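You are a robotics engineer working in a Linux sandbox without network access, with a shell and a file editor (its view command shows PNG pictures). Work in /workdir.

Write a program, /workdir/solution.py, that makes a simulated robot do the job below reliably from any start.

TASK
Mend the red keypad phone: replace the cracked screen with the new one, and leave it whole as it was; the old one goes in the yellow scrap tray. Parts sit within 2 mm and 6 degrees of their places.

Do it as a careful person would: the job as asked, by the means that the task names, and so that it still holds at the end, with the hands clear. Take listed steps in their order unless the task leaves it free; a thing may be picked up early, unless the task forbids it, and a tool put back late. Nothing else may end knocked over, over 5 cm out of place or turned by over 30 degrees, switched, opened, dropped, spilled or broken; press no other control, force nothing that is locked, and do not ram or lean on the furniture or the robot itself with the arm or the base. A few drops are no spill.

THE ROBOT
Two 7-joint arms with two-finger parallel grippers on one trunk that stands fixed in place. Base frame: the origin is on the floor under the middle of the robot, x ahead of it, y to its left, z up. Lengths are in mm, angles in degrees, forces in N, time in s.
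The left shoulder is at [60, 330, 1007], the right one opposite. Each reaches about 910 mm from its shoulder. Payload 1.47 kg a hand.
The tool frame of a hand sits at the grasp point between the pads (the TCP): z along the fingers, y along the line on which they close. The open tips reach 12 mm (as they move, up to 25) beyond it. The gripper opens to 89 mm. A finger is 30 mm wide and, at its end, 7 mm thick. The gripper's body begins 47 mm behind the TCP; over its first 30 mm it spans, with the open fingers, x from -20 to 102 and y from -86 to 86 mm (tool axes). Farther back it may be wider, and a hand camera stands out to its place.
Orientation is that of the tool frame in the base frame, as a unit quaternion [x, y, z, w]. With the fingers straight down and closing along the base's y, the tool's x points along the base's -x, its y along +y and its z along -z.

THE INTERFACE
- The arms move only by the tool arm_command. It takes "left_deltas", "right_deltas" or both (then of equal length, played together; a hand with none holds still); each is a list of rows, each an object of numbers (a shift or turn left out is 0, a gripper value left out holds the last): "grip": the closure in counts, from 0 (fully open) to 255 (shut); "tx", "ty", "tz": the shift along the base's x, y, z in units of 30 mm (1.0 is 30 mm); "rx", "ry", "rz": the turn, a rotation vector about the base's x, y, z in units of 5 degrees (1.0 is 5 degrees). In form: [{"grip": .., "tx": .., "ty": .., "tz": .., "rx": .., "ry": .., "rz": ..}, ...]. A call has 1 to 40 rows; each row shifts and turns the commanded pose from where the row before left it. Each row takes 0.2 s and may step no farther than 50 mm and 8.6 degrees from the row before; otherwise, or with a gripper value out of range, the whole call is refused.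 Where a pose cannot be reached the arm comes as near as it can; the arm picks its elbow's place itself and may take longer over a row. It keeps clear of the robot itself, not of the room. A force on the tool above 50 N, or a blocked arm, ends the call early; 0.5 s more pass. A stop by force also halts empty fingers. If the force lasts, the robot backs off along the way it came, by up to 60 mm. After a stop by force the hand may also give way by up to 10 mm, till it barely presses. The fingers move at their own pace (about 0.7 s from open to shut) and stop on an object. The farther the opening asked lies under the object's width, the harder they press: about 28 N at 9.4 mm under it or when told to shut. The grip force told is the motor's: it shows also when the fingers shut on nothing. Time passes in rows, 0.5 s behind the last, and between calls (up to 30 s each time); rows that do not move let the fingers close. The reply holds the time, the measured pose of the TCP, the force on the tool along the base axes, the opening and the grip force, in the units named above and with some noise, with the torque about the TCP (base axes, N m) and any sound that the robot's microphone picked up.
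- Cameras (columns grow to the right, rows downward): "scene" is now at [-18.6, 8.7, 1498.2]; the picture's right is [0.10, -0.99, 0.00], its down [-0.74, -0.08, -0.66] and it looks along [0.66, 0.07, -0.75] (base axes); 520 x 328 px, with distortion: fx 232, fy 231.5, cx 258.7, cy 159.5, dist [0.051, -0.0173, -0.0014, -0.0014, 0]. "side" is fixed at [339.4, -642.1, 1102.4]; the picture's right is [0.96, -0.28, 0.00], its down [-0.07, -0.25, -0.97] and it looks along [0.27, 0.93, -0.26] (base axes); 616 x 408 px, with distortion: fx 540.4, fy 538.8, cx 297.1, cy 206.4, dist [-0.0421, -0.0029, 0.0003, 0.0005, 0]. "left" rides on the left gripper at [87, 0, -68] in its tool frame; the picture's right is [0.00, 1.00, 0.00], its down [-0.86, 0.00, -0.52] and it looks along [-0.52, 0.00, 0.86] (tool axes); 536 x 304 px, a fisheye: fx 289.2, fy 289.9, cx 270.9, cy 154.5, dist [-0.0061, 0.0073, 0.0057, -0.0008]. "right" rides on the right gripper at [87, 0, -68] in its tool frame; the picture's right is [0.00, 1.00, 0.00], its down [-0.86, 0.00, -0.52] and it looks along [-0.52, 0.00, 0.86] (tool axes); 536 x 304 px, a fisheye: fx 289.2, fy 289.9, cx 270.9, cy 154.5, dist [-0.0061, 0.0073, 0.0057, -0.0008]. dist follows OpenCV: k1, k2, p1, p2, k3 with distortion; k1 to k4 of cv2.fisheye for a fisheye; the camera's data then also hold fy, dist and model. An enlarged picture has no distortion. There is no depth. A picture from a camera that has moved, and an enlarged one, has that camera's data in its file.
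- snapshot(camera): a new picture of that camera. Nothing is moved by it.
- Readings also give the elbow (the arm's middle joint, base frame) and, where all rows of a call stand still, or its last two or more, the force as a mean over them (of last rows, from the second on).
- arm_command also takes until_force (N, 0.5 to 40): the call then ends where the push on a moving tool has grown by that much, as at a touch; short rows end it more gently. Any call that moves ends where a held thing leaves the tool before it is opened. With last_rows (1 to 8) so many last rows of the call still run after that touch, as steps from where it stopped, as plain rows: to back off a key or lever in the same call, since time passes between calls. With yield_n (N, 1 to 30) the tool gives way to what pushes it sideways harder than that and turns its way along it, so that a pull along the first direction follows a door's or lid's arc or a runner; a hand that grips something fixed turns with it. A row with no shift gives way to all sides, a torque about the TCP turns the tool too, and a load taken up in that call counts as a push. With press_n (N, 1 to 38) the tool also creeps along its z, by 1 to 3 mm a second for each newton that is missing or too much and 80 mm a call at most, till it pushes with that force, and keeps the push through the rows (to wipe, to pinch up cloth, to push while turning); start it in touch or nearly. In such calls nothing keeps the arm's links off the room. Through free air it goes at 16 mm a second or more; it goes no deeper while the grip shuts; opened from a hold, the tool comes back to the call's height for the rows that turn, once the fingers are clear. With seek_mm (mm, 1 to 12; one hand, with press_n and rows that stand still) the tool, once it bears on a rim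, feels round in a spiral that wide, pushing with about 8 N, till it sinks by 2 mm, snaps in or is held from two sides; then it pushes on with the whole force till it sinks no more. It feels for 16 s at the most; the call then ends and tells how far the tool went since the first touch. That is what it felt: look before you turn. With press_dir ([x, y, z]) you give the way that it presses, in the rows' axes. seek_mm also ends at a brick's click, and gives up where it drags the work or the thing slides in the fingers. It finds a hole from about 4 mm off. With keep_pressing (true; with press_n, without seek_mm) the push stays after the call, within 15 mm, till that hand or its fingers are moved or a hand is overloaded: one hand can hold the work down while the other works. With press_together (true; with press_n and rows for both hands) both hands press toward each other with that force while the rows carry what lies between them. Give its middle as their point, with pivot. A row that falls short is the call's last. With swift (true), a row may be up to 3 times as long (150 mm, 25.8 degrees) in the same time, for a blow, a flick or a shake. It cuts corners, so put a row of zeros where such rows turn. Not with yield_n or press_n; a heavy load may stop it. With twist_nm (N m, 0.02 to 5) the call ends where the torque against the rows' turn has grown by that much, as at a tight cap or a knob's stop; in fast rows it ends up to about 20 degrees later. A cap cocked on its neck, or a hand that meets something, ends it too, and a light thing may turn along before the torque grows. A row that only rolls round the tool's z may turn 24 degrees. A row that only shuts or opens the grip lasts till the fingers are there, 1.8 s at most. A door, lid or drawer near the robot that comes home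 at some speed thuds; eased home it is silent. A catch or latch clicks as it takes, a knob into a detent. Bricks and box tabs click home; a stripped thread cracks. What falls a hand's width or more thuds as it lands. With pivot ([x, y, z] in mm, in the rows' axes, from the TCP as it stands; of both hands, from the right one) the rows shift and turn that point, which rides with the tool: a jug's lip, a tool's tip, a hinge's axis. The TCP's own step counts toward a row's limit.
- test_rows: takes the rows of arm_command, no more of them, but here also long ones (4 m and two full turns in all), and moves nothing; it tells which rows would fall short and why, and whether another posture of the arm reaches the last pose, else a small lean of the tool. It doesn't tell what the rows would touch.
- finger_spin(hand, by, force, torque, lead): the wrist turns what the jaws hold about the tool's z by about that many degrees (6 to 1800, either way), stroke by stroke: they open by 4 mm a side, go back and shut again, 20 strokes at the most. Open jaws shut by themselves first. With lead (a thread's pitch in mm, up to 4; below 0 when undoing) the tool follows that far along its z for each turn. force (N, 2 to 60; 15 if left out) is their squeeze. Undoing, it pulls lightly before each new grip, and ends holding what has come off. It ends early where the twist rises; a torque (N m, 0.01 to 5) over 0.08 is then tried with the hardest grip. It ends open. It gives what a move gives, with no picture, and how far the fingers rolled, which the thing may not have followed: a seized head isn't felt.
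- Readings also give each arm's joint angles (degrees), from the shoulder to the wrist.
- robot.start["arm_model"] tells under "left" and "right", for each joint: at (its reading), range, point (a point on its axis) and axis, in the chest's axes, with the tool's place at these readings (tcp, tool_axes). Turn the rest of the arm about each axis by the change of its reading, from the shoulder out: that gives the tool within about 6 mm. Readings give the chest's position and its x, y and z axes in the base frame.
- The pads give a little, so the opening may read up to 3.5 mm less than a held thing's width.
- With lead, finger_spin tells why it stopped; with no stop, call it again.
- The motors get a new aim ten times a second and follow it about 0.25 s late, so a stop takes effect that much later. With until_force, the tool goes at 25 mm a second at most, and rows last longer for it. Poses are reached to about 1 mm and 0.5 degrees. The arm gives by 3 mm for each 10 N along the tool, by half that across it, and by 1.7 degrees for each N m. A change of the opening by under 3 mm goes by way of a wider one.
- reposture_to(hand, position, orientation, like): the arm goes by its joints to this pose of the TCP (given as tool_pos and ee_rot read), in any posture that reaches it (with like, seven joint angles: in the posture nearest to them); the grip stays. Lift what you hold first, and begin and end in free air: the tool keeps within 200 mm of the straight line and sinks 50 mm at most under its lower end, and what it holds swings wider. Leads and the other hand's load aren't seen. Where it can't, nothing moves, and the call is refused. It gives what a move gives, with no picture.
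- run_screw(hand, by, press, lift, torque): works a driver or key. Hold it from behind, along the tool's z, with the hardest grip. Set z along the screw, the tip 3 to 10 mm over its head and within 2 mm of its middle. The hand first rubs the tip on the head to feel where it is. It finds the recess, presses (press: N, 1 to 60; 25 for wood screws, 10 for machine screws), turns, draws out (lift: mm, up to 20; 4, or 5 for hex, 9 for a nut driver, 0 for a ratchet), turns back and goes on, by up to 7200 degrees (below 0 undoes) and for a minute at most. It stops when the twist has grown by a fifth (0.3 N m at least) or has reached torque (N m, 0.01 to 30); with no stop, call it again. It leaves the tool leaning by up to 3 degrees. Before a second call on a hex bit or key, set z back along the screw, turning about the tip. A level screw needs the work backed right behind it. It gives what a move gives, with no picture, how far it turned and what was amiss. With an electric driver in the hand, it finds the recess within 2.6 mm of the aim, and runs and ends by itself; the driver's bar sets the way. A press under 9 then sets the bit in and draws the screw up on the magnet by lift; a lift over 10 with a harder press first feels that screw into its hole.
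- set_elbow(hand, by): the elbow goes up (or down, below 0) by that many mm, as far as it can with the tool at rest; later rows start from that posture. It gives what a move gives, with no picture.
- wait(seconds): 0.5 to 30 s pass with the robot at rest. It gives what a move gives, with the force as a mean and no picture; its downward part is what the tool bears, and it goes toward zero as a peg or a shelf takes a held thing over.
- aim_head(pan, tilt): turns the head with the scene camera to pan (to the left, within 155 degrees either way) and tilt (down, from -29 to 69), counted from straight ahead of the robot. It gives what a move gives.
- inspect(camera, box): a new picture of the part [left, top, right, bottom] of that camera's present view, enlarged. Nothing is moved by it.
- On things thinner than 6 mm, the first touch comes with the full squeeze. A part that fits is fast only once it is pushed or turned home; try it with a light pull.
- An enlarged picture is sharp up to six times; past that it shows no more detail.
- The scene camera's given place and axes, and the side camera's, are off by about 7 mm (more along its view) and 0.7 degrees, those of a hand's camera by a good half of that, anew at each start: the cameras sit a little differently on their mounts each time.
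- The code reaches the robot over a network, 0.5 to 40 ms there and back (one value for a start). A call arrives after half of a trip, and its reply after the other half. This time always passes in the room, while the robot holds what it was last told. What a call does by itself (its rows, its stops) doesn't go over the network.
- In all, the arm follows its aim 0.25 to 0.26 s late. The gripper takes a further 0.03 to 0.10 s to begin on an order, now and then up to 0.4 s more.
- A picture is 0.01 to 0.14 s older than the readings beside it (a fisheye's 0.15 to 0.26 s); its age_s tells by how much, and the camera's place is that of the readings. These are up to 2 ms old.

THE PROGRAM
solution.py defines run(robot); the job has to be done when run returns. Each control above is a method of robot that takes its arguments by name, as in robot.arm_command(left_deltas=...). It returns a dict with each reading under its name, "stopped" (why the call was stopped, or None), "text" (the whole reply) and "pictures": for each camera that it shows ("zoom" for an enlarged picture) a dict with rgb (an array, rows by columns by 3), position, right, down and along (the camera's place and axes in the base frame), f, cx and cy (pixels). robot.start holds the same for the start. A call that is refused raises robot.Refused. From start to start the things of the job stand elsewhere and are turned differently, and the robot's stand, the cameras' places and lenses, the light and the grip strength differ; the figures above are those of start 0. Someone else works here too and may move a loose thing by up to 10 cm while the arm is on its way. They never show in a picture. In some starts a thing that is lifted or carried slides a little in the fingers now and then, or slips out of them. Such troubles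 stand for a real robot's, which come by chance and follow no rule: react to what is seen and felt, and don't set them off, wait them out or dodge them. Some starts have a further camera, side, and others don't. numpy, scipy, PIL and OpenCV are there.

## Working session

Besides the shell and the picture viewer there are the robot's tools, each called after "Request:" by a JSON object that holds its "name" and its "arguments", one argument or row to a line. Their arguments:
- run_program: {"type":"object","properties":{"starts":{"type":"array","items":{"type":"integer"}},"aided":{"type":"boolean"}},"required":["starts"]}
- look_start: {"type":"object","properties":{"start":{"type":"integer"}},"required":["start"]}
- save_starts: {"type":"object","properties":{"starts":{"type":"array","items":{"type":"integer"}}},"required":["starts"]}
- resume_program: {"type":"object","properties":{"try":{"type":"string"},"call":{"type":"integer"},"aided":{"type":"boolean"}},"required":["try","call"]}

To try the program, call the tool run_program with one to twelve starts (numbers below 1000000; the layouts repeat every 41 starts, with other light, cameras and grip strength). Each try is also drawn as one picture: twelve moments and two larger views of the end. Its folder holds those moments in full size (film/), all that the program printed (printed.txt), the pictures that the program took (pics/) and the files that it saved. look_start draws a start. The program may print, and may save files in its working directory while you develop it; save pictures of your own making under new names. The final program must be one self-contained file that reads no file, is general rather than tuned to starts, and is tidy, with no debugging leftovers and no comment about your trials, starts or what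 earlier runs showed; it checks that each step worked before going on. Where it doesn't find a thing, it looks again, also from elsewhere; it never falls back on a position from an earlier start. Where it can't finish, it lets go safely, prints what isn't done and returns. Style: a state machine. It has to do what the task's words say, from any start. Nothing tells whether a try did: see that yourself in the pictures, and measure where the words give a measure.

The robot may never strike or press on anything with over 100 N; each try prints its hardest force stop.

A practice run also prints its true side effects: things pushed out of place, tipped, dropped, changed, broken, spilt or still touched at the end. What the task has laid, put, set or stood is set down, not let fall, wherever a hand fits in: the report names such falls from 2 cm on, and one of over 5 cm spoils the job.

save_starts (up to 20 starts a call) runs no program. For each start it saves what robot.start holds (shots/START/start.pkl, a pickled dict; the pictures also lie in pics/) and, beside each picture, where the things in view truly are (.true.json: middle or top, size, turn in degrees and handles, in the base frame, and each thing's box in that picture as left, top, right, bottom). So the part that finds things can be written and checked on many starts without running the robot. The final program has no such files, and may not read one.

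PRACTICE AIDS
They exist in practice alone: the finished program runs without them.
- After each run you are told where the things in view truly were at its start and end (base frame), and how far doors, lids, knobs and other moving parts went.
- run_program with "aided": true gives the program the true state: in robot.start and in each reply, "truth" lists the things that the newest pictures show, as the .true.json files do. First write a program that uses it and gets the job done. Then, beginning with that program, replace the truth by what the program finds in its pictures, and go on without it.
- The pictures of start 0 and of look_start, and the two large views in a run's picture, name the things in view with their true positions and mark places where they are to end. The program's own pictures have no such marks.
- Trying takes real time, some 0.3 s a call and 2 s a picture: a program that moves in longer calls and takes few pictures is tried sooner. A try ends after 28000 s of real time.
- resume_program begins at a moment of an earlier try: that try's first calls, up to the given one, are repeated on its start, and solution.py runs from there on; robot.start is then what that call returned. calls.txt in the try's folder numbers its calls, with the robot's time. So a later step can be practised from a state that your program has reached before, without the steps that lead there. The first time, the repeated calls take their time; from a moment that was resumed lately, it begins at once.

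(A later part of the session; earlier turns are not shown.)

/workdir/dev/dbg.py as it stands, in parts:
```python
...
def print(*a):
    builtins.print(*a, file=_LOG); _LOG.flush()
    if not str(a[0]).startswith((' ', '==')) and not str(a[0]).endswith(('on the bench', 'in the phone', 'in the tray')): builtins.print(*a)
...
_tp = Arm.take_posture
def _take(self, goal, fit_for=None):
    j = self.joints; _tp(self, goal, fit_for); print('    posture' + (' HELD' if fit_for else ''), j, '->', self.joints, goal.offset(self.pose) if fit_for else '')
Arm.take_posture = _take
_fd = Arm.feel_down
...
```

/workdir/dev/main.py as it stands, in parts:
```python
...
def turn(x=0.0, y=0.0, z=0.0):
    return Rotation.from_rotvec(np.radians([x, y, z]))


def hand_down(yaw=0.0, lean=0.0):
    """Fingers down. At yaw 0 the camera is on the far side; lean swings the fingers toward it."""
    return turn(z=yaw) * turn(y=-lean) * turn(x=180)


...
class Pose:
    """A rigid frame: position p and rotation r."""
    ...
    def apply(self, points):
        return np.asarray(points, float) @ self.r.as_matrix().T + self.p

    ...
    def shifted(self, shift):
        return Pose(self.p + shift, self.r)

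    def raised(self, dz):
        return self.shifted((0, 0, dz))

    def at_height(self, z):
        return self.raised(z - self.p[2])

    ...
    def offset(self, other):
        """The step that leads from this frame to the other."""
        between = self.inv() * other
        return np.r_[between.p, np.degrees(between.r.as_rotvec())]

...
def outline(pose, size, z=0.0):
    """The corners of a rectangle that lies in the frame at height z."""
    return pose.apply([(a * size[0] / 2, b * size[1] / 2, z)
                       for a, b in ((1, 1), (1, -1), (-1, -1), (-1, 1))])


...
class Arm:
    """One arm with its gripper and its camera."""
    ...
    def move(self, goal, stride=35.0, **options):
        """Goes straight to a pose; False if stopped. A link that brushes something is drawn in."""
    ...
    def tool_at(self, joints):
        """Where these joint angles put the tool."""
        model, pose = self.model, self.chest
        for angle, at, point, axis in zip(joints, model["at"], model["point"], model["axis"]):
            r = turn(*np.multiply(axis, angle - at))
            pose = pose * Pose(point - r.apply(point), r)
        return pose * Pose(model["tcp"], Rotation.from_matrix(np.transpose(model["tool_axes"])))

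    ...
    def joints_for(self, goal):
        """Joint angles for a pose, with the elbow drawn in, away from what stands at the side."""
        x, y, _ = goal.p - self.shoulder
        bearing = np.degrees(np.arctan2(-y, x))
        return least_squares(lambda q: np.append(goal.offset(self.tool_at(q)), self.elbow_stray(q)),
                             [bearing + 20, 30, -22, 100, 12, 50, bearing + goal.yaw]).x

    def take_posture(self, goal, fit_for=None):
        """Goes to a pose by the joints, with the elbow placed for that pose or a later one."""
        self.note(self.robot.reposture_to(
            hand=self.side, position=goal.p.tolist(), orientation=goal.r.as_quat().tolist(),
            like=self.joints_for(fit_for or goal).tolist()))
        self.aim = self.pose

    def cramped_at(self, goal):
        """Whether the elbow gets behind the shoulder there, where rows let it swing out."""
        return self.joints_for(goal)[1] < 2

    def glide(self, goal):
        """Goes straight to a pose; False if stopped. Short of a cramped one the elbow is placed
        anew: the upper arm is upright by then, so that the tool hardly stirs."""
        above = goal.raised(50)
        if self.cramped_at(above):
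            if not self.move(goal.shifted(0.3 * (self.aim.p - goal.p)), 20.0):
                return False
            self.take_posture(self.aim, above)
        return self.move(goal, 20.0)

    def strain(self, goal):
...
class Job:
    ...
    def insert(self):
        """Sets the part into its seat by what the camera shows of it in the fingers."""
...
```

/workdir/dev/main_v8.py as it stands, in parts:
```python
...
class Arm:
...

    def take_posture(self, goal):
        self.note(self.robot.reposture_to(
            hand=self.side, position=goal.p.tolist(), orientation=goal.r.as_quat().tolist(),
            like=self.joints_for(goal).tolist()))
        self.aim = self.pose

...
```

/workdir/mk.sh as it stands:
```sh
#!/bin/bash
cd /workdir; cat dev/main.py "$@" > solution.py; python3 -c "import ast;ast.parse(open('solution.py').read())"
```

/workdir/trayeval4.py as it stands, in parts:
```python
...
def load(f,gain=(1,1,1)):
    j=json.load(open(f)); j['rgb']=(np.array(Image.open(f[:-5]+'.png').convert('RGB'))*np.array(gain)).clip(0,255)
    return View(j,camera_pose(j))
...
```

```bash
cd /workdir && python3 - <<'E'
s=open('dev/main.py').read()
def rep(a,b,n=1):
    global s
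    assert s.count(a)==n,(a,s.count(a)); s=s.replace(a,b)
rep('''    def take_posture(self, goal, fit_for=None):
        """Goes to a pose by the joints, with the elbow placed for that pose or a later one."""
''','''    def take_posture(self, goal):
''')
rep("self.joints_for(fit_for or goal)","self.joints_for(goal)")
rep('''        """Goes straight to a pose; False if stopped. Short of a cramped one the elbow is placed
        anew: the upper arm is upright by then, so that the tool hardly stirs."""
        above = goal.raised(50)
        if self.cramped_at(above):
            if not self.move(goal.shifted(0.3 * (self.aim.p - goal.p)), 20.0):
                return False
            self.take_posture(self.aim, above)
        return self.move(goal, 20.0)
''','''        """Goes level to a pose; False if stopped. The last stretch to a cramped one is gone by
        the joints, which draws the elbow in while the tool keeps close to its line."""
        if self.cramped_at(goal.raised(50)):
            back = self.aim.p - goal.p
            if not self.move(goal.shifted(back * 40 / max(40, np.linalg.norm(back))), 20.0):
                return False
            self.take_posture(goal)
        return self.move(goal, 20.0)
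''')
open('dev/main.py','w').write(s)
d=open('dev/dbg.py').read()
a=d.index("def _take(self"); b=d.index("Arm.take_posture = _take")
d=d[:a]+"def _take(self, goal):\n    j = self.joints; _tp(self, goal); h = sys._getframe(1).f_code.co_name == 'glide'; print('    posture' + ' HELD' * h, j, '->', self.joints, goal.offset(self.pose) if h else '')\n"+d[b:]
open('dev/dbg.py','w').write(d)
E
./mk.sh; cat > t.py <<'E'
import sys,pickle,glob,numpy as np
sys.path.insert(0,'dev')
from main import *
np.set_printoptions(precision=1,suppress=True,linewidth=200)
class R: pass
r=R(); r.start=pickle.load(open(sorted(glob.glob('shots/*/start.pkl'))[0],'rb'))
a=Arm(r,'left')
def ik(goal,q0):
    q0=np.array(q0,float)
    return least_squares(lambda q:np.r_[30*goal.offset(a.tool_at(q)),q-q0],q0).x
def rows(q,goal,n=8):
    s=a.tool_at(q)
    for t in np.linspace(0,1,n+1)[1:]: q=ik(Pose(s.p+t*(goal.p-s.p),goal.r),q)
    return q
def elbow(q):
    m=a.model; pose=a.chest
    for ang,at,pt,ax in list(zip(q,m['at'],m['point'],m['axis']))[:3]:
        rr=turn(*np.multiply(ax,ang-at)); pose=pose*Pose(pt-rr.apply(pt),rr)
    return pose.apply(m['point'][3])
for rot,src in ((hand_down(),(550,160)),(hand_down(-90,15),(573,160)),(hand_down(-90,15),(450,-40))):
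  s=Pose((*src,808),rot); q0=a.joints_for(s)
  for spot in ((388,326),(393,215),(440,310),(470,350),(411,151),(380,370)):
    goal=Pose((*spot,808),rot); high=goal.at_height(850)
    if not a.cramped_at(goal.raised(50)):
        qh=rows(rows(q0,goal),high); print(src,spot,'plain',elbow(qh)[1].round()); continue
    back=s.p-goal.p; mid=goal.shifted(back*40/np.linalg.norm(back)); q1=rows(q0,mid); q2=a.joints_for(goal)
    z=[outline(a.tool_at(q1+t*(q2-q1)),(125,59),20)[:,2].min() for t in np.linspace(0,1,11)]
    print(src,spot,q1[:3],q2[:3],'sag',round(min(z)-z[0],1),'elbow y',elbow(q1)[1].round(),elbow(q2)[1].round(),elbow(rows(q2,high))[1].round())
E
python3 t.py; grep -A45 -m1 "new screen: no room" runs/037_start14142/log.txt | grep "== drag" -A14 | cut -c1-210
```

```text
(550, 160) (388, 326) [ 35.3  -4.4 -30.6] [ 0.7 -9.2  0. ] sag -0.0 elbow y 339.0 330.0 330.0
(550, 160) (393, 215) [ 44.4   2.3 -25.2] [21.9 -4.7 -2.9] sag -1.1 elbow y 305.0 322.0 335.0
(550, 160) (440, 310) [ 36.8   5.1 -29.1] [ 13.2   0.1 -10.2] sag -1.4 elbow y 308.0 327.0 334.0
(550, 160) (470, 350) [ 32.6   8.6 -30. ] [ 15.2   5.2 -17.8] sag -0.9 elbow y 304.0 325.0 334.0
(550, 160) (411, 151) [ 47.4   8.6 -22.9] [ 40.7   2.4 -13.6] sag -0.7 elbow y 276.0 298.0 319.0
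(550, 160) (380, 370) [ 30.9  -7.1 -33.4] [ -7.1 -10.2  -0. ] sag 0.0 elbow y 351.0 330.0 325.0
(573, 160) (388, 326) [ 29.4  -3.1 -30.5] [-5.8 -7.5 -0. ] sag -0.1 elbow y 339.0 331.0 327.0
(573, 160) (393, 215) [ 38.5   1.3 -24.1] [15.8 -5.6 -1.6] sag -0.6 elbow y 313.0 325.0 335.0
(573, 160) (440, 310) [ 30.7   6.2 -28.8] [  9.3   1.2 -11.9] sag -1.1 elbow y 312.0 331.0 337.0
(573, 160) (470, 350) [ 26.6  10.6 -30. ] [ 12.6   7.3 -20.9] sag -0.6 elbow y 309.0 330.0 337.0
(573, 160) (411, 151) [ 42.2   6.9 -21.7] [ 34.1   0.5 -10.8] sag -0.6 elbow y 288.0 308.0 328.0
(573, 160) (380, 370) [ 25.3  -4.5 -33.6] [-13.9  -7.3  -0. ] sag 0.0 elbow y 348.0 334.0 324.0
(450, -40) (388, 326) [ 41.1  -9.  -41. ] [-5.8 -7.5 -0. ] sag 0.0 elbow y 360.0 331.0 327.0
(450, -40) (393, 215) [ 52.4  -2.9 -32.6] [15.8 -5.6 -1.6] sag -0.0 elbow y 324.0 325.0 335.0
(450, -40) (440, 310) [ 43.2   1.7 -39.4] [  9.3   1.2 -11.9] sag -0.5 elbow y 320.0 331.0 337.0
(450, -40) (470, 350) [ 37.9   7.7 -40.5] [ 12.6   7.3 -20.9] sag -0.9 elbow y 308.0 330.0 337.0
(450, -40) (411, 151) [ 56.7   4.9 -28.4] [ 34.1   0.5 -10.8] sag -1.1 elbow y 284.0 308.0 328.0
(450, -40) (380, 370) [ 36.3 -10.8 -44.7] [-13.9  -7.3  -0. ] sag -0.0 elbow y 370.0 334.0 324.0
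== drag t=324 elbow_y<=-1000000000 [45.5, 10.0, -19.7, 133.5, -2.2, 27.7, 28.6]
new screen: dragging it into the open
    opening 0 -> w 0.2 gf 22.8 [499.4 128.7 830.4]
      ! t=331.3 [532.   54.1 771.3] F [-0.3, -0.9, 0.7] w 0.2 ['touch']
      ! t=332.3 [532.1  54.1 771.3] F [0.1, -1.0, 1.1] w 0.2 ['touch']
    feel 30.7 F2.5 went 23.7 True
== look t=339 elbow_y<=271 [43.2, 25.6, -18.5, 115.6, 12.3, 40.5, 43.4]
    fit locate 1 [67] None 
    scan discover new screen 0.57 [530.3   65.16 749.92] r[49.74  6.18 13.26]
    fit discover 1 [67] [527.67  53.31 732.09] r[-57.72   1.36  30.58] d [-0.21  0.7  -2.3  16.96  0.27 -3.55]
    fit locate 1 [68] [530.72  56.47 740.31] r[-41.39   3.24  32.67] d [ 1.83 -6.57  6.35 15.81 -3.48  1.65]
    fit locate 2 [68, 69] [531.19  56.53 740.33] r[-0.26 -3.06 26.01] d [  0.42  -0.21  -0.01  37.96 -15.    -8.87]
== judge t=351 elbow_y<=273 [44.4, 9.4, -19.1, 134.2, -3.5, 27.9, 28.6]
    pose [531.19  56.53 740.33] r[-0.26 -3.06 26.01] seat [-191.52 -153.63  -15.43   -0.26   -3.06   26.06]
== grasp t=351 elbow_y<=-1000000000 [44.4, 9.4, -19.1, 134.2, -3.5, 27.9, 28.6]
```

```bash
cd /workdir && sed -i 's|mid=goal.shifted(back\*40/np.linalg.norm(back))|mid=goal.shifted(back*0.3)|' t.py && python3 t.py | cut -c1-120 | awk '{print $1,$2,$3,$4,$(NF-6),$(NF-5),$(NF-2),$(NF-1),$NF}' | paste - - ; awk '/new screen: no room/{f=1} f&&/^== (drag|lift)|^    pose|^new screen|opening|feel 3|touch/{print} /^== lift/&&f{exit}' runs/037_start14142/log.txt | cut -c1-110
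```

```text
(550, 160) (388, 326) sag -1.1 322.0 330.0 330.0	(550, 160) (393, 215) sag -1.5 298.0 322.0 335.0
(550, 160) (440, 310) sag -1.7 300.0 327.0 334.0	(550, 160) (470, 350) sag -1.0 297.0 325.0 334.0
(550, 160) (411, 151) sag -0.7 276.0 298.0 319.0	(550, 160) (380, 370) sag -0.7 332.0 330.0 325.0
(573, 160) (388, 326) sag -1.1 322.0 331.0 327.0	(573, 160) (393, 215) sag -1.0 303.0 325.0 335.0
(573, 160) (440, 310) sag -1.3 304.0 331.0 337.0	(573, 160) (470, 350) sag -0.6 302.0 330.0 337.0
(573, 160) (411, 151) sag -0.6 284.0 308.0 328.0	(573, 160) (380, 370) sag -1.0 329.0 334.0 324.0
(450, -40) (388, 326) sag 0.0 334.0 331.0 327.0	(450, -40) (393, 215) sag -1.2 302.0 325.0 335.0
(450, -40) (440, 310) sag -1.0 304.0 331.0 337.0	(450, -40) (470, 350) sag -0.3 297.0 330.0 337.0
(450, -40) (411, 151) sag -1.3 274.0 308.0 328.0	(450, -40) (380, 370) sag 0.0 348.0 334.0 324.0
new screen: no room for the fingers
    pose [532.36  54.58 740.78] r[ 0.08 -3.16 26.13] seat [-190.34 -155.58  -14.99    0.08   -3.16   26.18]
      ! t=314.9 [531.2  54.5 770.3] F [0.2, 0.1, 0.4] w 43.9 ['touch']
      ! t=315.9 [531.1  54.5 770. ] F [0.0, 0.6, 1.2] w 43.9 ['touch']
new screen: no room for the fingers
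    pose [532.08  54.64 740.49] r[-0.36 -2.88 26.14] seat [-190.63 -155.52  -15.28   -0.36   -2.89   26.19]
== drag t=324 elbow_y<=-1000000000 [45.5, 10.0, -19.7, 133.5, -2.2, 27.7, 28.6]
new screen: dragging it into the open
    opening 0 -> w 0.2 gf 22.8 [499.4 128.7 830.4]
      ! t=331.3 [532.   54.1 771.3] F [-0.3, -0.9, 0.7] w 0.2 ['touch']
      ! t=332.3 [532.1  54.1 771.3] F [0.1, -1.0, 1.1] w 0.2 ['touch']
    feel 30.7 F2.5 went 23.7 True
    pose [531.19  56.53 740.33] r[-0.26 -3.06 26.01] seat [-191.52 -153.63  -15.43   -0.26   -3.06   26.06]
      ! t=363.0 [529.6  54.5 771.4] F [-0.3, 0.0, 0.4] w 51.7 ['touch']
      ! t=364.1 [530.1  54.4 771.4] F [0.0, 0.5, 0.7] w 51.0 ['touch']
    opening 34 -> w 31.6 gf 1.1 [527.4  50.7 774.2]
new screen: the fingers found no hold
    pose [532.21  56.13 740.18] r[-0.39 -2.89 29.33] seat [-190.5  -154.03  -15.59   -0.38   -2.89   29.38]
      ! t=385.6 [529.9  58.2 773.2] F [-1.3, 0.6, -1.0] w 50.7 ['touch']
      ! t=386.6 [530.   58.3 773.2] F [1.4, -0.6, -0.6] w 50.7 ['touch']
new screen: no room for the fingers
    pose [532.29  56.4  740.88] r[ 0.03 -3.26 29.29] seat [-190.41 -153.76  -14.88    0.03   -3.26   29.34]
== drag t=397 elbow_y<=-1000000000 [48.3, 9.8, -22.7, 133.4, -1.5, 28.8, 27.3]
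new screen: dragging it into the open
    opening 0 -> w 0.0 gf 22.5 [498.2 131.9 831.7]
      ! t=404.6 [532.4  56.6 771. ] F [-0.8, 0.9, -0.3] w 0.0 ['touch']
      ! t=405.5 [532.5  56.5 771. ] F [1.0, -0.3, 0.0] w 0.0 ['touch']
    feel 31.1 F2.5 went 24.7 True
    pose [533.45  42.27 741.15] r[-0.13 -3.39 30.72] seat [-189.24 -167.89  -14.62   -0.13   -3.39   30.77]
    opening 34 -> w 43.8 gf 26.9 [531.3  41.8 768.2]
== lift t=440 elbow_y<=270 [28.9, 26.5, 2.6, 123.7, 17.2, 14.6, -44.6]
```

```bash
cd /workdir; grep -n "def glide" -A32 dev/main.py; wc -l dev/main.py; cat mk.sh
```

```text
572:    def glide(self, goal):
573-        """Goes level to a pose; False if stopped. The last stretch to a cramped one is gone by
574-        the joints, which draws the elbow in while the tool keeps close to its line."""
575-        if self.cramped_at(goal.raised(50)):
576-            back = self.aim.p - goal.p
577-            if not self.move(goal.shifted(back * 40 / max(40, np.linalg.norm(back))), 20.0):
578-                return False
579-            self.take_posture(goal)
580-        return self.move(goal, 20.0)
581-
582-    def strain(self, goal):
583-        """Zero if the pose is well in reach and keeps the elbow ahead of the shoulder."""
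584-        x, y, up = goal.apply([0, 0, -self.HAND]) - self.shoulder
585-        out = np.hypot(x, y) - self.WRIST_OFFSET
586-        span = np.hypot(out, up)
587-        cosine = (self.UPPER_ARM ** 2 + span ** 2 - self.FOREARM ** 2) / (2 * self.UPPER_ARM * span)
588-        elevation = np.degrees(np.arctan2(up, out) + np.arccos(np.clip(cosine, -1, 1)))
589-        return max(0, span - (self.UPPER_ARM + self.FOREARM - 20), elevation - 76)
590-
591-    def facing(self, point, distance, yaw=0.0, lean=0.0):
592-        """A hand pose that shows a point well clear of the fingers, from that distance.
593-
594-        It is tipped forward or back as far as it takes to ease the strain.
595-        """
596-        slant = np.radians(22)
597-        ahead = self.mount.p + distance * np.array([-np.sin(slant), 0, np.cos(slant)])
598-        turns = [turn(y=tip) * hand_down(yaw, lean) for tip in sorted(range(-30, 23, 2), key=abs)]
599-        return min((Pose(point - r.apply(ahead), r) for r in turns), key=self.strain)
600-
601-    def picture(self, points):
602-        """A view of these points, taken once the hand has come to rest."""
603-        self.note(self.robot.wait(seconds=0.5))
604-        local = (self.pose * self.mount).inv().apply(points)
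1213 dev/main.py
#!/bin/bash
cd /workdir; cat dev/main.py "$@" > solution.py; python3 -c "import ast;ast.parse(open('solution.py').read())"
```

```bash
cd /workdir; sed -n 1,420p dev/main.py
```

```text
"""Mends the keypad phone: takes it apart, swaps the screen and closes it again.

The left hand does the work. Its camera is calibrated on the phone's fixture and learns each
part's look while the part still sits in the phone. With that look the part is later found
on the bench, measured in the fingers and checked in its seat.

Lengths are in mm, angles in degrees, forces in N. The phone's frame has its origin on the
bench under the phone's middle and x toward the lens; a part's frame has the same axes, with
its origin in the middle of the part's underside.
"""
from collections import Counter
from dataclasses import dataclass, field, replace
from itertools import product

import cv2
import numpy as np
from scipy.optimize import least_squares
from scipy.spatial.transform import Rotation

BENCH_GUESS = 740.0     # usual bench height; only starts the search, the true one is measured
RES = 5.0               # pixels per mm of the stored looks
TOUCH = 2.5             # force that counts as a touch
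SLIDE_IN = 6.0          # force that takes a snap fit over its lead-in
SNAP_PUSH = 14.0        # force that sends a snap fit home
SNAP_PULL = 2.5         # light pull that a closed snap fit withstands
DRAG_PUSH = 4.0         # force on a part that is dragged over the bench
SQUEEZE = 10.0          # how far under a part's width the fingers are told to close
CLEARANCE = 8.0         # a carried part's gap over the highest thing in its way
TRAY_RIM, TRAY_FLOOR, TRAY_INSIDE = 25.0, 4.0, 100.0
PHONE, FIXTURE, TRAY = (125.0, 59.0), (150.0, 100.0), (110.0, 110.0)
MOST_TRIES = 15         # grasps and drags allowed for one step


class GiveUp(Exception):
    """The job cannot be finished; the message tells why."""


# ------------------------------------------------------------------------------- geometry

def turn(x=0.0, y=0.0, z=0.0):
    return Rotation.from_rotvec(np.radians([x, y, z]))


def hand_down(yaw=0.0, lean=0.0):
    """Fingers down. At yaw 0 the camera is on the far side; lean swings the fingers toward it."""
    return turn(z=yaw) * turn(y=-lean) * turn(x=180)


def tip_reach(opening):
    """How far the fingertips stand beyond the TCP at this opening."""
    return float(np.interp(opening, [0, 19, 33, 44, 54, 65, 75, 89],
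                           [24.6, 25.2, 24.7, 23.6, 22.3, 20.1, 17.4, 12.2]))


class Pose:
    """A rigid frame: position p and rotation r."""

    def __init__(self, p=(0, 0, 0), r=None):
        self.p = np.array(p, float)
        self.r = Rotation.identity() if r is None else r

    def __mul__(self, other):
        return Pose(self.apply(other.p), self.r * other.r)

    def inv(self):
        return Pose(-self.r.inv().apply(self.p), self.r.inv())

    def apply(self, points):
        return np.asarray(points, float) @ self.r.as_matrix().T + self.p

    def step(self, x=0.0, y=0.0, z=0.0, rx=0.0, ry=0.0, rz=0.0):
        """This frame shifted and turned along its own axes."""
        return self * Pose((x, y, z), turn(rx, ry, rz))

    def shifted(self, shift):
        return Pose(self.p + shift, self.r)

    def raised(self, dz):
        return self.shifted((0, 0, dz))

    def at_height(self, z):
        return self.raised(z - self.p[2])

    def level(self):
        return Pose(self.p, turn(z=self.yaw))

    def offset(self, other):
        """The step that leads from this frame to the other."""
        between = self.inv() * other
        return np.r_[between.p, np.degrees(between.r.as_rotvec())]

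    @property
    def yaw(self):
        x, y, _ = self.r.apply([1, 0, 0])
        return float(np.degrees(np.arctan2(y, x)))


def outline(pose, size, z=0.0):
    """The corners of a rectangle that lies in the frame at height z."""
    return pose.apply([(a * size[0] / 2, b * size[1] / 2, z)
                       for a, b in ((1, 1), (1, -1), (-1, -1), (-1, 1))])


# --------------------------------------------------------------------------------- models

@dataclass
class Grip:
    """A way to hold a part; tip is where the fingertips' lowest edge goes, in its frame."""
    tip: tuple
    width: float
    opening: float
    yaw: float = 0.0
    lean: float = 0.0
    reversed: bool = field(default=False, compare=False)

    @property
    def tool(self):
        """The tool's pose in the part's frame. Leaning fingertips dip with their rear corner."""
        r = hand_down(self.yaw, self.lean)
        side = np.sign(self.lean)
        corner = self.tip - turn(z=self.yaw).apply((8 * side, 0, 0))
        tool = Pose(corner - r.apply((-15 * side, 0, tip_reach(self.width))), r)
        return tool.step(rz=180 * self.reversed)


@dataclass
class Mark:
    """A small patch of a thing's look, at a known point of its frame."""
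    point: np.ndarray
    look: np.ndarray


@dataclass(eq=False)
class Thing:
    """Something that is found by its face, a top view that lies at face_z in its frame."""
    name: str
    size: tuple
    face_z: float
    face: np.ndarray = None
    marks: list = field(default_factory=list)
    pose: Pose = None


@dataclass(eq=False)
class Part(Thing):
    """A part of the phone. It is seated with the first of its grips only."""
    seat: tuple = (0, 0, 0)     # its place in the phone's frame
    grips: tuple = ()
    areas: tuple = ()           # (x, y, z, length, width) of flat areas that bear marks
    lead: float = 0.0           # height over the seat from which it can touch the phone
    snaps: bool = False
    seated: bool = False        # whether it was felt and seen to go home


def sketch(size, ground, *boxes):
    """Paints rounded boxes (x, y, length, width, radius, colour) on a plain ground."""
    x, y = np.meshgrid(*[(np.arange(int(s * RES)) - (int(s * RES) - 1) / 2) / RES for s in size],
                       indexing="ij")
    image = np.ones(x.shape + (3,)) * ground
    for cx, cy, length, width, radius, colour in boxes:
        dx, dy = abs(x - cx) - length / 2 + radius, abs(y - cy) - width / 2 + radius
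        outside = np.hypot(dx.clip(0), dy.clip(0)) + np.maximum(dx, dy).clip(max=0) - radius
        image += np.clip(0.5 - outside / 0.35, 0, 1)[..., None] * (colour - image)
    return image.astype(np.float32)


def cut_mark(face, point, side):
    centre = [(face.shape[k] - 1) / 2 + point[k] * RES for k in (1, 0)]
    return Mark(np.array(point, float), cv2.getRectSubPix(face, (int(side * RES),) * 2, centre))


BLUE, RED = (110, 170, 210), (200, 55, 50)
BLACK, STEEL, WHITE = (40, 42, 45), (180, 190, 195), (225, 232, 235)


def phone_model():
    """The closed phone in its fixture, marked by its lens, its speaker and four screws."""
    screws = list(product((-42, 42), (-36, 36)))
    face = sketch((170, 116), BLUE, (0, 0, *FIXTURE, 6, STEEL),
                  *[(x, y * 0.95, 16, 14, 1, BLACK) for x, y in screws], (0, 0, *PHONE, 10, RED),
                  (42, 0, 10.8, 10.8, 5.4, (75, 80, 85)), (42, 0, 8.4, 8.4, 4.2, (25, 28, 32)),
                  (42, 0, 3.4, 3.4, 1.7, (50, 58, 100)),
                  *[(25.2 + 2.4 * k, 0, 1.0, 16, 0, BLACK) for k in range(-2, 3)])
    screw = sketch((8.6, 8.6), BLACK, (0, 0, 6.8, 6.8, 3.4, WHITE),
                   (0, 0, 4.6, 0.5, 0, BLACK), (0, 0, 0.5, 4.6, 0, BLACK))
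    top = 37.3
    marks = [cut_mark(face, (42, 0, top), 14), cut_mark(face, (25.2, 0, top), 20)]
    return Thing("phone", (170, 116), 20.0, face,
                 marks + [Mark(np.array([x, y, 18.4]), screw) for x, y in screws])


def screen_model(name):
    """A screen goes in held by its ends, with the hand leaning so that only a corner of each
    fingertip dips between the posts of the shell."""
    return Part(name, (44, 36, 5), 4.9, seat=(23, 0, 16), lead=6,
                grips=(Grip((0, 0, 0.8), 44, 51, -90, 15), Grip((0, 0, 0.8), 36, 44)),
                areas=((0, 0, 4.9, 34, 24),))


def new_screen_model():
    """The new screen is known by its green label and its orange ribbon."""
    part = screen_model("new screen")
    part.face = sketch((42, 34), WHITE, (14, 0, 4.4, 24, 0, (160, 166, 172)),
                       (0, 0, 11.4, 20, 1.6, (70, 190, 105)), (0, 0, 4.4, 15, 0, (160, 215, 180)),
                       (-17, 0, 11, 18, 0, (215, 130, 55)),
                       (-13.3, 0, 2.3, 13.4, 0, (240, 215, 135)))
    part.marks = [cut_mark(part.face, (x, y, 4.9), 5.6)
                  for x, y in product((5.4, -5.4), (-10, 10))]
    part.marks += [cut_mark(part.face, (-12.5, y, 4.9), 8) for y in (-8, 8)]
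    return part


def layer_models():
    """The parts over the screen, from the outside in."""
    def along(z, width, opening):
        return tuple(Grip((x, 0, z), width, opening) for x in (0, 25, -25))

    return [
        Part("cover", (*PHONE, 18.3), 18.3, seat=(0, 0, 19), lead=15, snaps=True,
             grips=along(5, 59, 74), areas=((33, 0, 18.3, 32, 20),)),
        Part("battery", (52, 34, 6), 6, seat=(-14, 0, 29), lead=7,
             grips=(Grip((0, 0, 2), 34, 44), Grip((0, 0, 2), 52, 60, -90)),
             areas=((12, 0, 6, 18, 24), (-9, 0, 6, 22, 24))),
        Part("inner frame", (120, 54, 16), 14, seat=(0, 0, 17), lead=12, snaps=True,
             grips=along(5.5, 54, 68), areas=((32, 0, 16, 32, 26), (-14, 0, 12, 34, 24))),
        Part("board", (110, 44, 5), 2.5, seat=(0, 0, 22), lead=8,
             grips=(Grip((7, -2, 1.8), 26, 35), Grip((12, -2, 1.8), 26, 38),
                    Grip((0, 0, -2), 44, 52)),
             areas=((11, -2, 4.9, 20, 16), (41, -8, 1.6, 16, 16), (-39, 0, 1.6, 8, 24))),
    ]


# --------------------------------------------------------------------------------- vision

class View:
    """An enlarged (distortion-free) picture with the pose of its camera."""

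    def __init__(self, picture, camera, hand=None):
        self.camera, self.hand = camera, hand
        self.lens = np.array([[picture["f"], 0, picture["cx"]],
                              [0, picture.get("fy", picture["f"]), picture["cy"]], [0, 0, 1]])
        self.blurred = {0: np.asarray(picture["rgb"], np.float32)}

    def flatten(self, plane, shape, res):
        """The picture as it falls on the plane: rows along its x, columns along its y."""
        local = self.camera.inv() * plane
        axes = local.r.as_matrix() / res
        corner = local.p - axes[:, :2] @ ((np.array(shape[:2]) - 1) / 2)
        blur = int(self.lens[0, 0] / np.linalg.norm(local.p) / res / 1.4)
        if blur not in self.blurred:
            self.blurred[blur] = cv2.GaussianBlur(self.blurred[0], (0, 0), 0.7 * blur)
        return cv2.warpPerspective(
            self.blurred[blur], self.lens @ np.c_[axes[:, 1], axes[:, 0], corner],
            (int(shape[1]), int(shape[0])), flags=cv2.INTER_CUBIC | cv2.WARP_INVERSE_MAP,
            borderValue=(90, 90, 90))

    def along_ray(self, pose, dz):
        """The pose slid up by dz along the line of sight."""
        ray = self.camera.p - pose.p
        return pose.shifted(ray * dz / ray[2])

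    def match(self, plane, look, res, search, by_colour=False):
        """Slides a look over the plane; gives the best score and the plane shifted there.

        The score tells how well the pattern agrees; by_colour gives the colours half the say.
        Without it the nearest place is favoured, since small patterns such as slots repeat.
        """
        margin = int(np.ceil(search * res))
        seen = self.flatten(plane, np.add(look.shape[:2], 2 * margin), res)
        scores = cv2.matchTemplate(seen, look, cv2.TM_CCOEFF_NORMED)
        if by_colour:
            rows = [image.reshape(len(image), -1) for image in (seen, look)]
            scores = (scores + cv2.matchTemplate(*rows, cv2.TM_CCOEFF_NORMED)[:, ::3]) / 2
            ranks = scores
        else:
            ranks = scores - 0.06 * np.sum((np.indices(scores.shape) / margin - 1) ** 2, axis=0)
        i, j = np.unravel_index(np.argmax(ranks[1:-1, 1:-1]), np.subtract(ranks.shape, 2))
        shift = []
        for k, (low, mid, high) in ((i, scores[i:i + 3, j + 1]), (j, scores[i + 1, j:j + 3])):
            between = np.clip((high - low) / max(4 * mid - 2 * low - 2 * high, 1e-6), -1, 1)
            shift.append((k + 1 + between - margin) / res)
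        return float(scores[i + 1, j + 1]), plane.step(*shift)


def scan(view, thing, guesses, search, res=1.0):
    """Tries a thing's face around each guessed pose; gives (score, pose), the best first."""
    shape = [int(round(n * res / RES)) for n in thing.face.shape[1::-1]]
    face = cv2.resize(thing.face, shape, interpolation=cv2.INTER_AREA)
    hits = [view.match(guess.step(z=thing.face_z), face, res, search, True) for guess in guesses]
    return sorted(((score, plane.step(z=-thing.face_z)) for score, plane in hits),
                  key=lambda hit: -hit[0])


def climb(view, thing, pose):
    """Improves a rough pose by ever smaller turns and changes of distance; gives (score, pose)."""
    for size in (1, 1, 1, 1, 0.5, 0.5, 0.5, 0.25, 0.25):
        face = pose.step(z=thing.face_z)
        moves = [face]
        for amount in (-size, size):
            moves += [face.step(rx=14 * amount), face.step(ry=14 * amount),
                      face.step(rz=5 * amount), view.along_ray(face, 10 * amount)]
        score, pose = scan(view, thing, [move.step(z=-thing.face_z) for move in moves], 5, 1.2)[0]
    return score, pose


def sight(view, marks, pose, search):
    """The marks that show near where the pose puts them: their numbers and camera rays."""
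    numbers, rays = [], []
    for number, mark in enumerate(marks):
        score, plane = view.match(pose.step(*mark.point), mark.look, RES, search)
        if score > 0.72:
            ray = view.camera.inv().apply(plane.p)
            numbers.append(number)
            rays.append(ray / np.linalg.norm(ray))
    return numbers, np.reshape(rays, (-1, 3))


def ray_gaps(camera, rays, points):
    """By how much each of a camera's rays misses its point."""
    return np.cross(rays, camera.inv().apply(points))[:, :2]


def fit(thing, guess, views, search, slack=(20,) * 6):
    """The pose that lays a thing's marks on what the views show, or None if they don't show it.

    slack tells how far the pose is expected to be from the guess along each of its six steps.
    """
    points = np.array([mark.point for mark in thing.marks])
    step = np.zeros(6)
    for attempt, near in enumerate((2.5, 2.0, 1.0)):
        pose = guess.step(*step)
        seen = []
        for view in views:
            start = pose if attempt == 2 else scan(view, thing, [pose], search, 2.0)[0][1]
            seen.append((view, *sight(view, thing.marks, start, near)))

        def gaps(step):
            return [ray_gaps(view.camera, rays, guess.step(*step).apply(points[numbers]))
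                    for view, numbers, rays in seen]

        step = least_squares(lambda s: np.r_[np.concatenate(gaps(s)).ravel(), 0.1 * s / slack],
                             step, loss="soft_l1", f_scale=0.15).x
    agreeing = min(np.sum(np.linalg.norm(gap, axis=1) < 0.6) for gap in gaps(step))
    return guess.step(*step) if agreeing >= max(3, 0.45 * len(points)) else None


def discover(part, rough, view):
    """The pose of a part that lies shifted, turned or tilted near a rough one, or None."""
    middle = view.along_ray(rough.level(), 10)
    tilts = (0, 0), (25, 0), (-25, 0), (50, 0), (-50, 0), (0, 40), (0, -40)
    guesses = [middle.step(x, y, rz=yaw).step(rx=rx, ry=ry) for x, y, yaw, (rx, ry)
               in product((-40, 0, 40), (-40, 0, 40), range(-48, 49, 12), tilts)]
    hits = [climb(view, part, pose) for _, pose in scan(view, part, guesses, 22, 0.6)[:5]]
    for _, pose in sorted(hits, key=lambda hit: -hit[0]):
        pose = fit(part, pose, [view], 4, (8,) * 6)
        if pose:
            return pose
    return None


def learn_look(part, pose, views):
    """Takes a part's face and marks from views of it at a known pose."""
    first = views[0]
    part.face = first.flatten(pose.step(z=part.face_z), (np.array(part.size[:2]) - 3) * RES, RES)
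    part.marks = []
    for *middle, length, width in part.areas:
        area = first.flatten(pose.step(*middle), (length * RES, width * RES), RES).mean(axis=2)
        corners = cv2.goodFeaturesToTrack(area, 8, 0.06, 6 * RES, blockSize=13)
        for column, row in [] if corners is None else corners[:, 0]:
            point = np.add(middle, (row / RES - length / 2, column / RES - width / 2, 0))
            mark = Mark(point, first.flatten(pose.step(*point), (9 * RES, 9 * RES), RES))
            rays = [sight(view, [mark], pose, 2.0)[1] for view in views]
            if all(len(ray) for ray in rays):
                found = least_squares(lambda p: np.append(
                    [ray_gaps(v.camera, ray, pose.apply([p])) for v, ray in zip(views, rays)],
                    p[2] - middle[2]), point)
                if np.abs(found.fun).max() < 0.6:
                    part.marks.append(Mark(found.x, mark.look))


def calibrate(phone, views, mount):
    """Finds the camera's true mount on the hand and the phone's pose together, or None."""
    points = np.array([mark.point for mark in phone.marks])
    x = np.zeros(10 + points.size)

    def unpack(x):
        pose = phone.pose.step(*x[6:9], rz=x[9])
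        return mount.step(*x[:6]), pose, pose.apply(points + x[10:].reshape(-1, 3))

    def gaps(x):
        camera, _, places = unpack(x)
        return np.concatenate([ray_gaps(view.hand * camera, rays, places[numbers])
                               for view, numbers, rays in seen])

    slack = np.r_[5, 5, 5, 1, 1, 1, 30, 30, 30, 10, np.full(points.size, 0.2)]
    lens = phone.marks[0]
    for attempt, near in enumerate((3.0, 8.0, 4.0, 1.2)):
        camera, pose, _ = unpack(x)
        seen = []
        for view in views:
            view.camera = view.hand * camera
            start = pose if attempt else view.match(
                pose.step(*lens.point), lens.look, RES, 25)[1].step(*-lens.point)
            seen.append((view, *sight(view, phone.marks, start, near)))
        x = least_squares(lambda x: np.r_[gaps(x).ravel(), 0.1 * x / slack], x,
                          loss="soft_l1", f_scale=0.15).x
    agreeing = np.sum(np.linalg.norm(gaps(x), axis=1) < 0.5)
    return unpack(x)[:2] if agreeing >= 3 * len(views) else None


def clutter(image):
    """1 where a top view of the work area shows something other than the bench, else 0."""
    logs = np.log(cv2.GaussianBlur(image, (0, 0), 1.5).clip(5))
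    tint = logs - logs.mean(axis=2, keepdims=True)
    return np.float32(np.linalg.norm(tint - np.median(tint, axis=(0, 1)), axis=2) > 0.17)


def yellowness(image):
    """1 where a picture has the tray's colour, in any light; 0 on wood and on all else."""
    red, green, blue = np.moveaxis(np.log(image.clip(5)), 2, 0)
```

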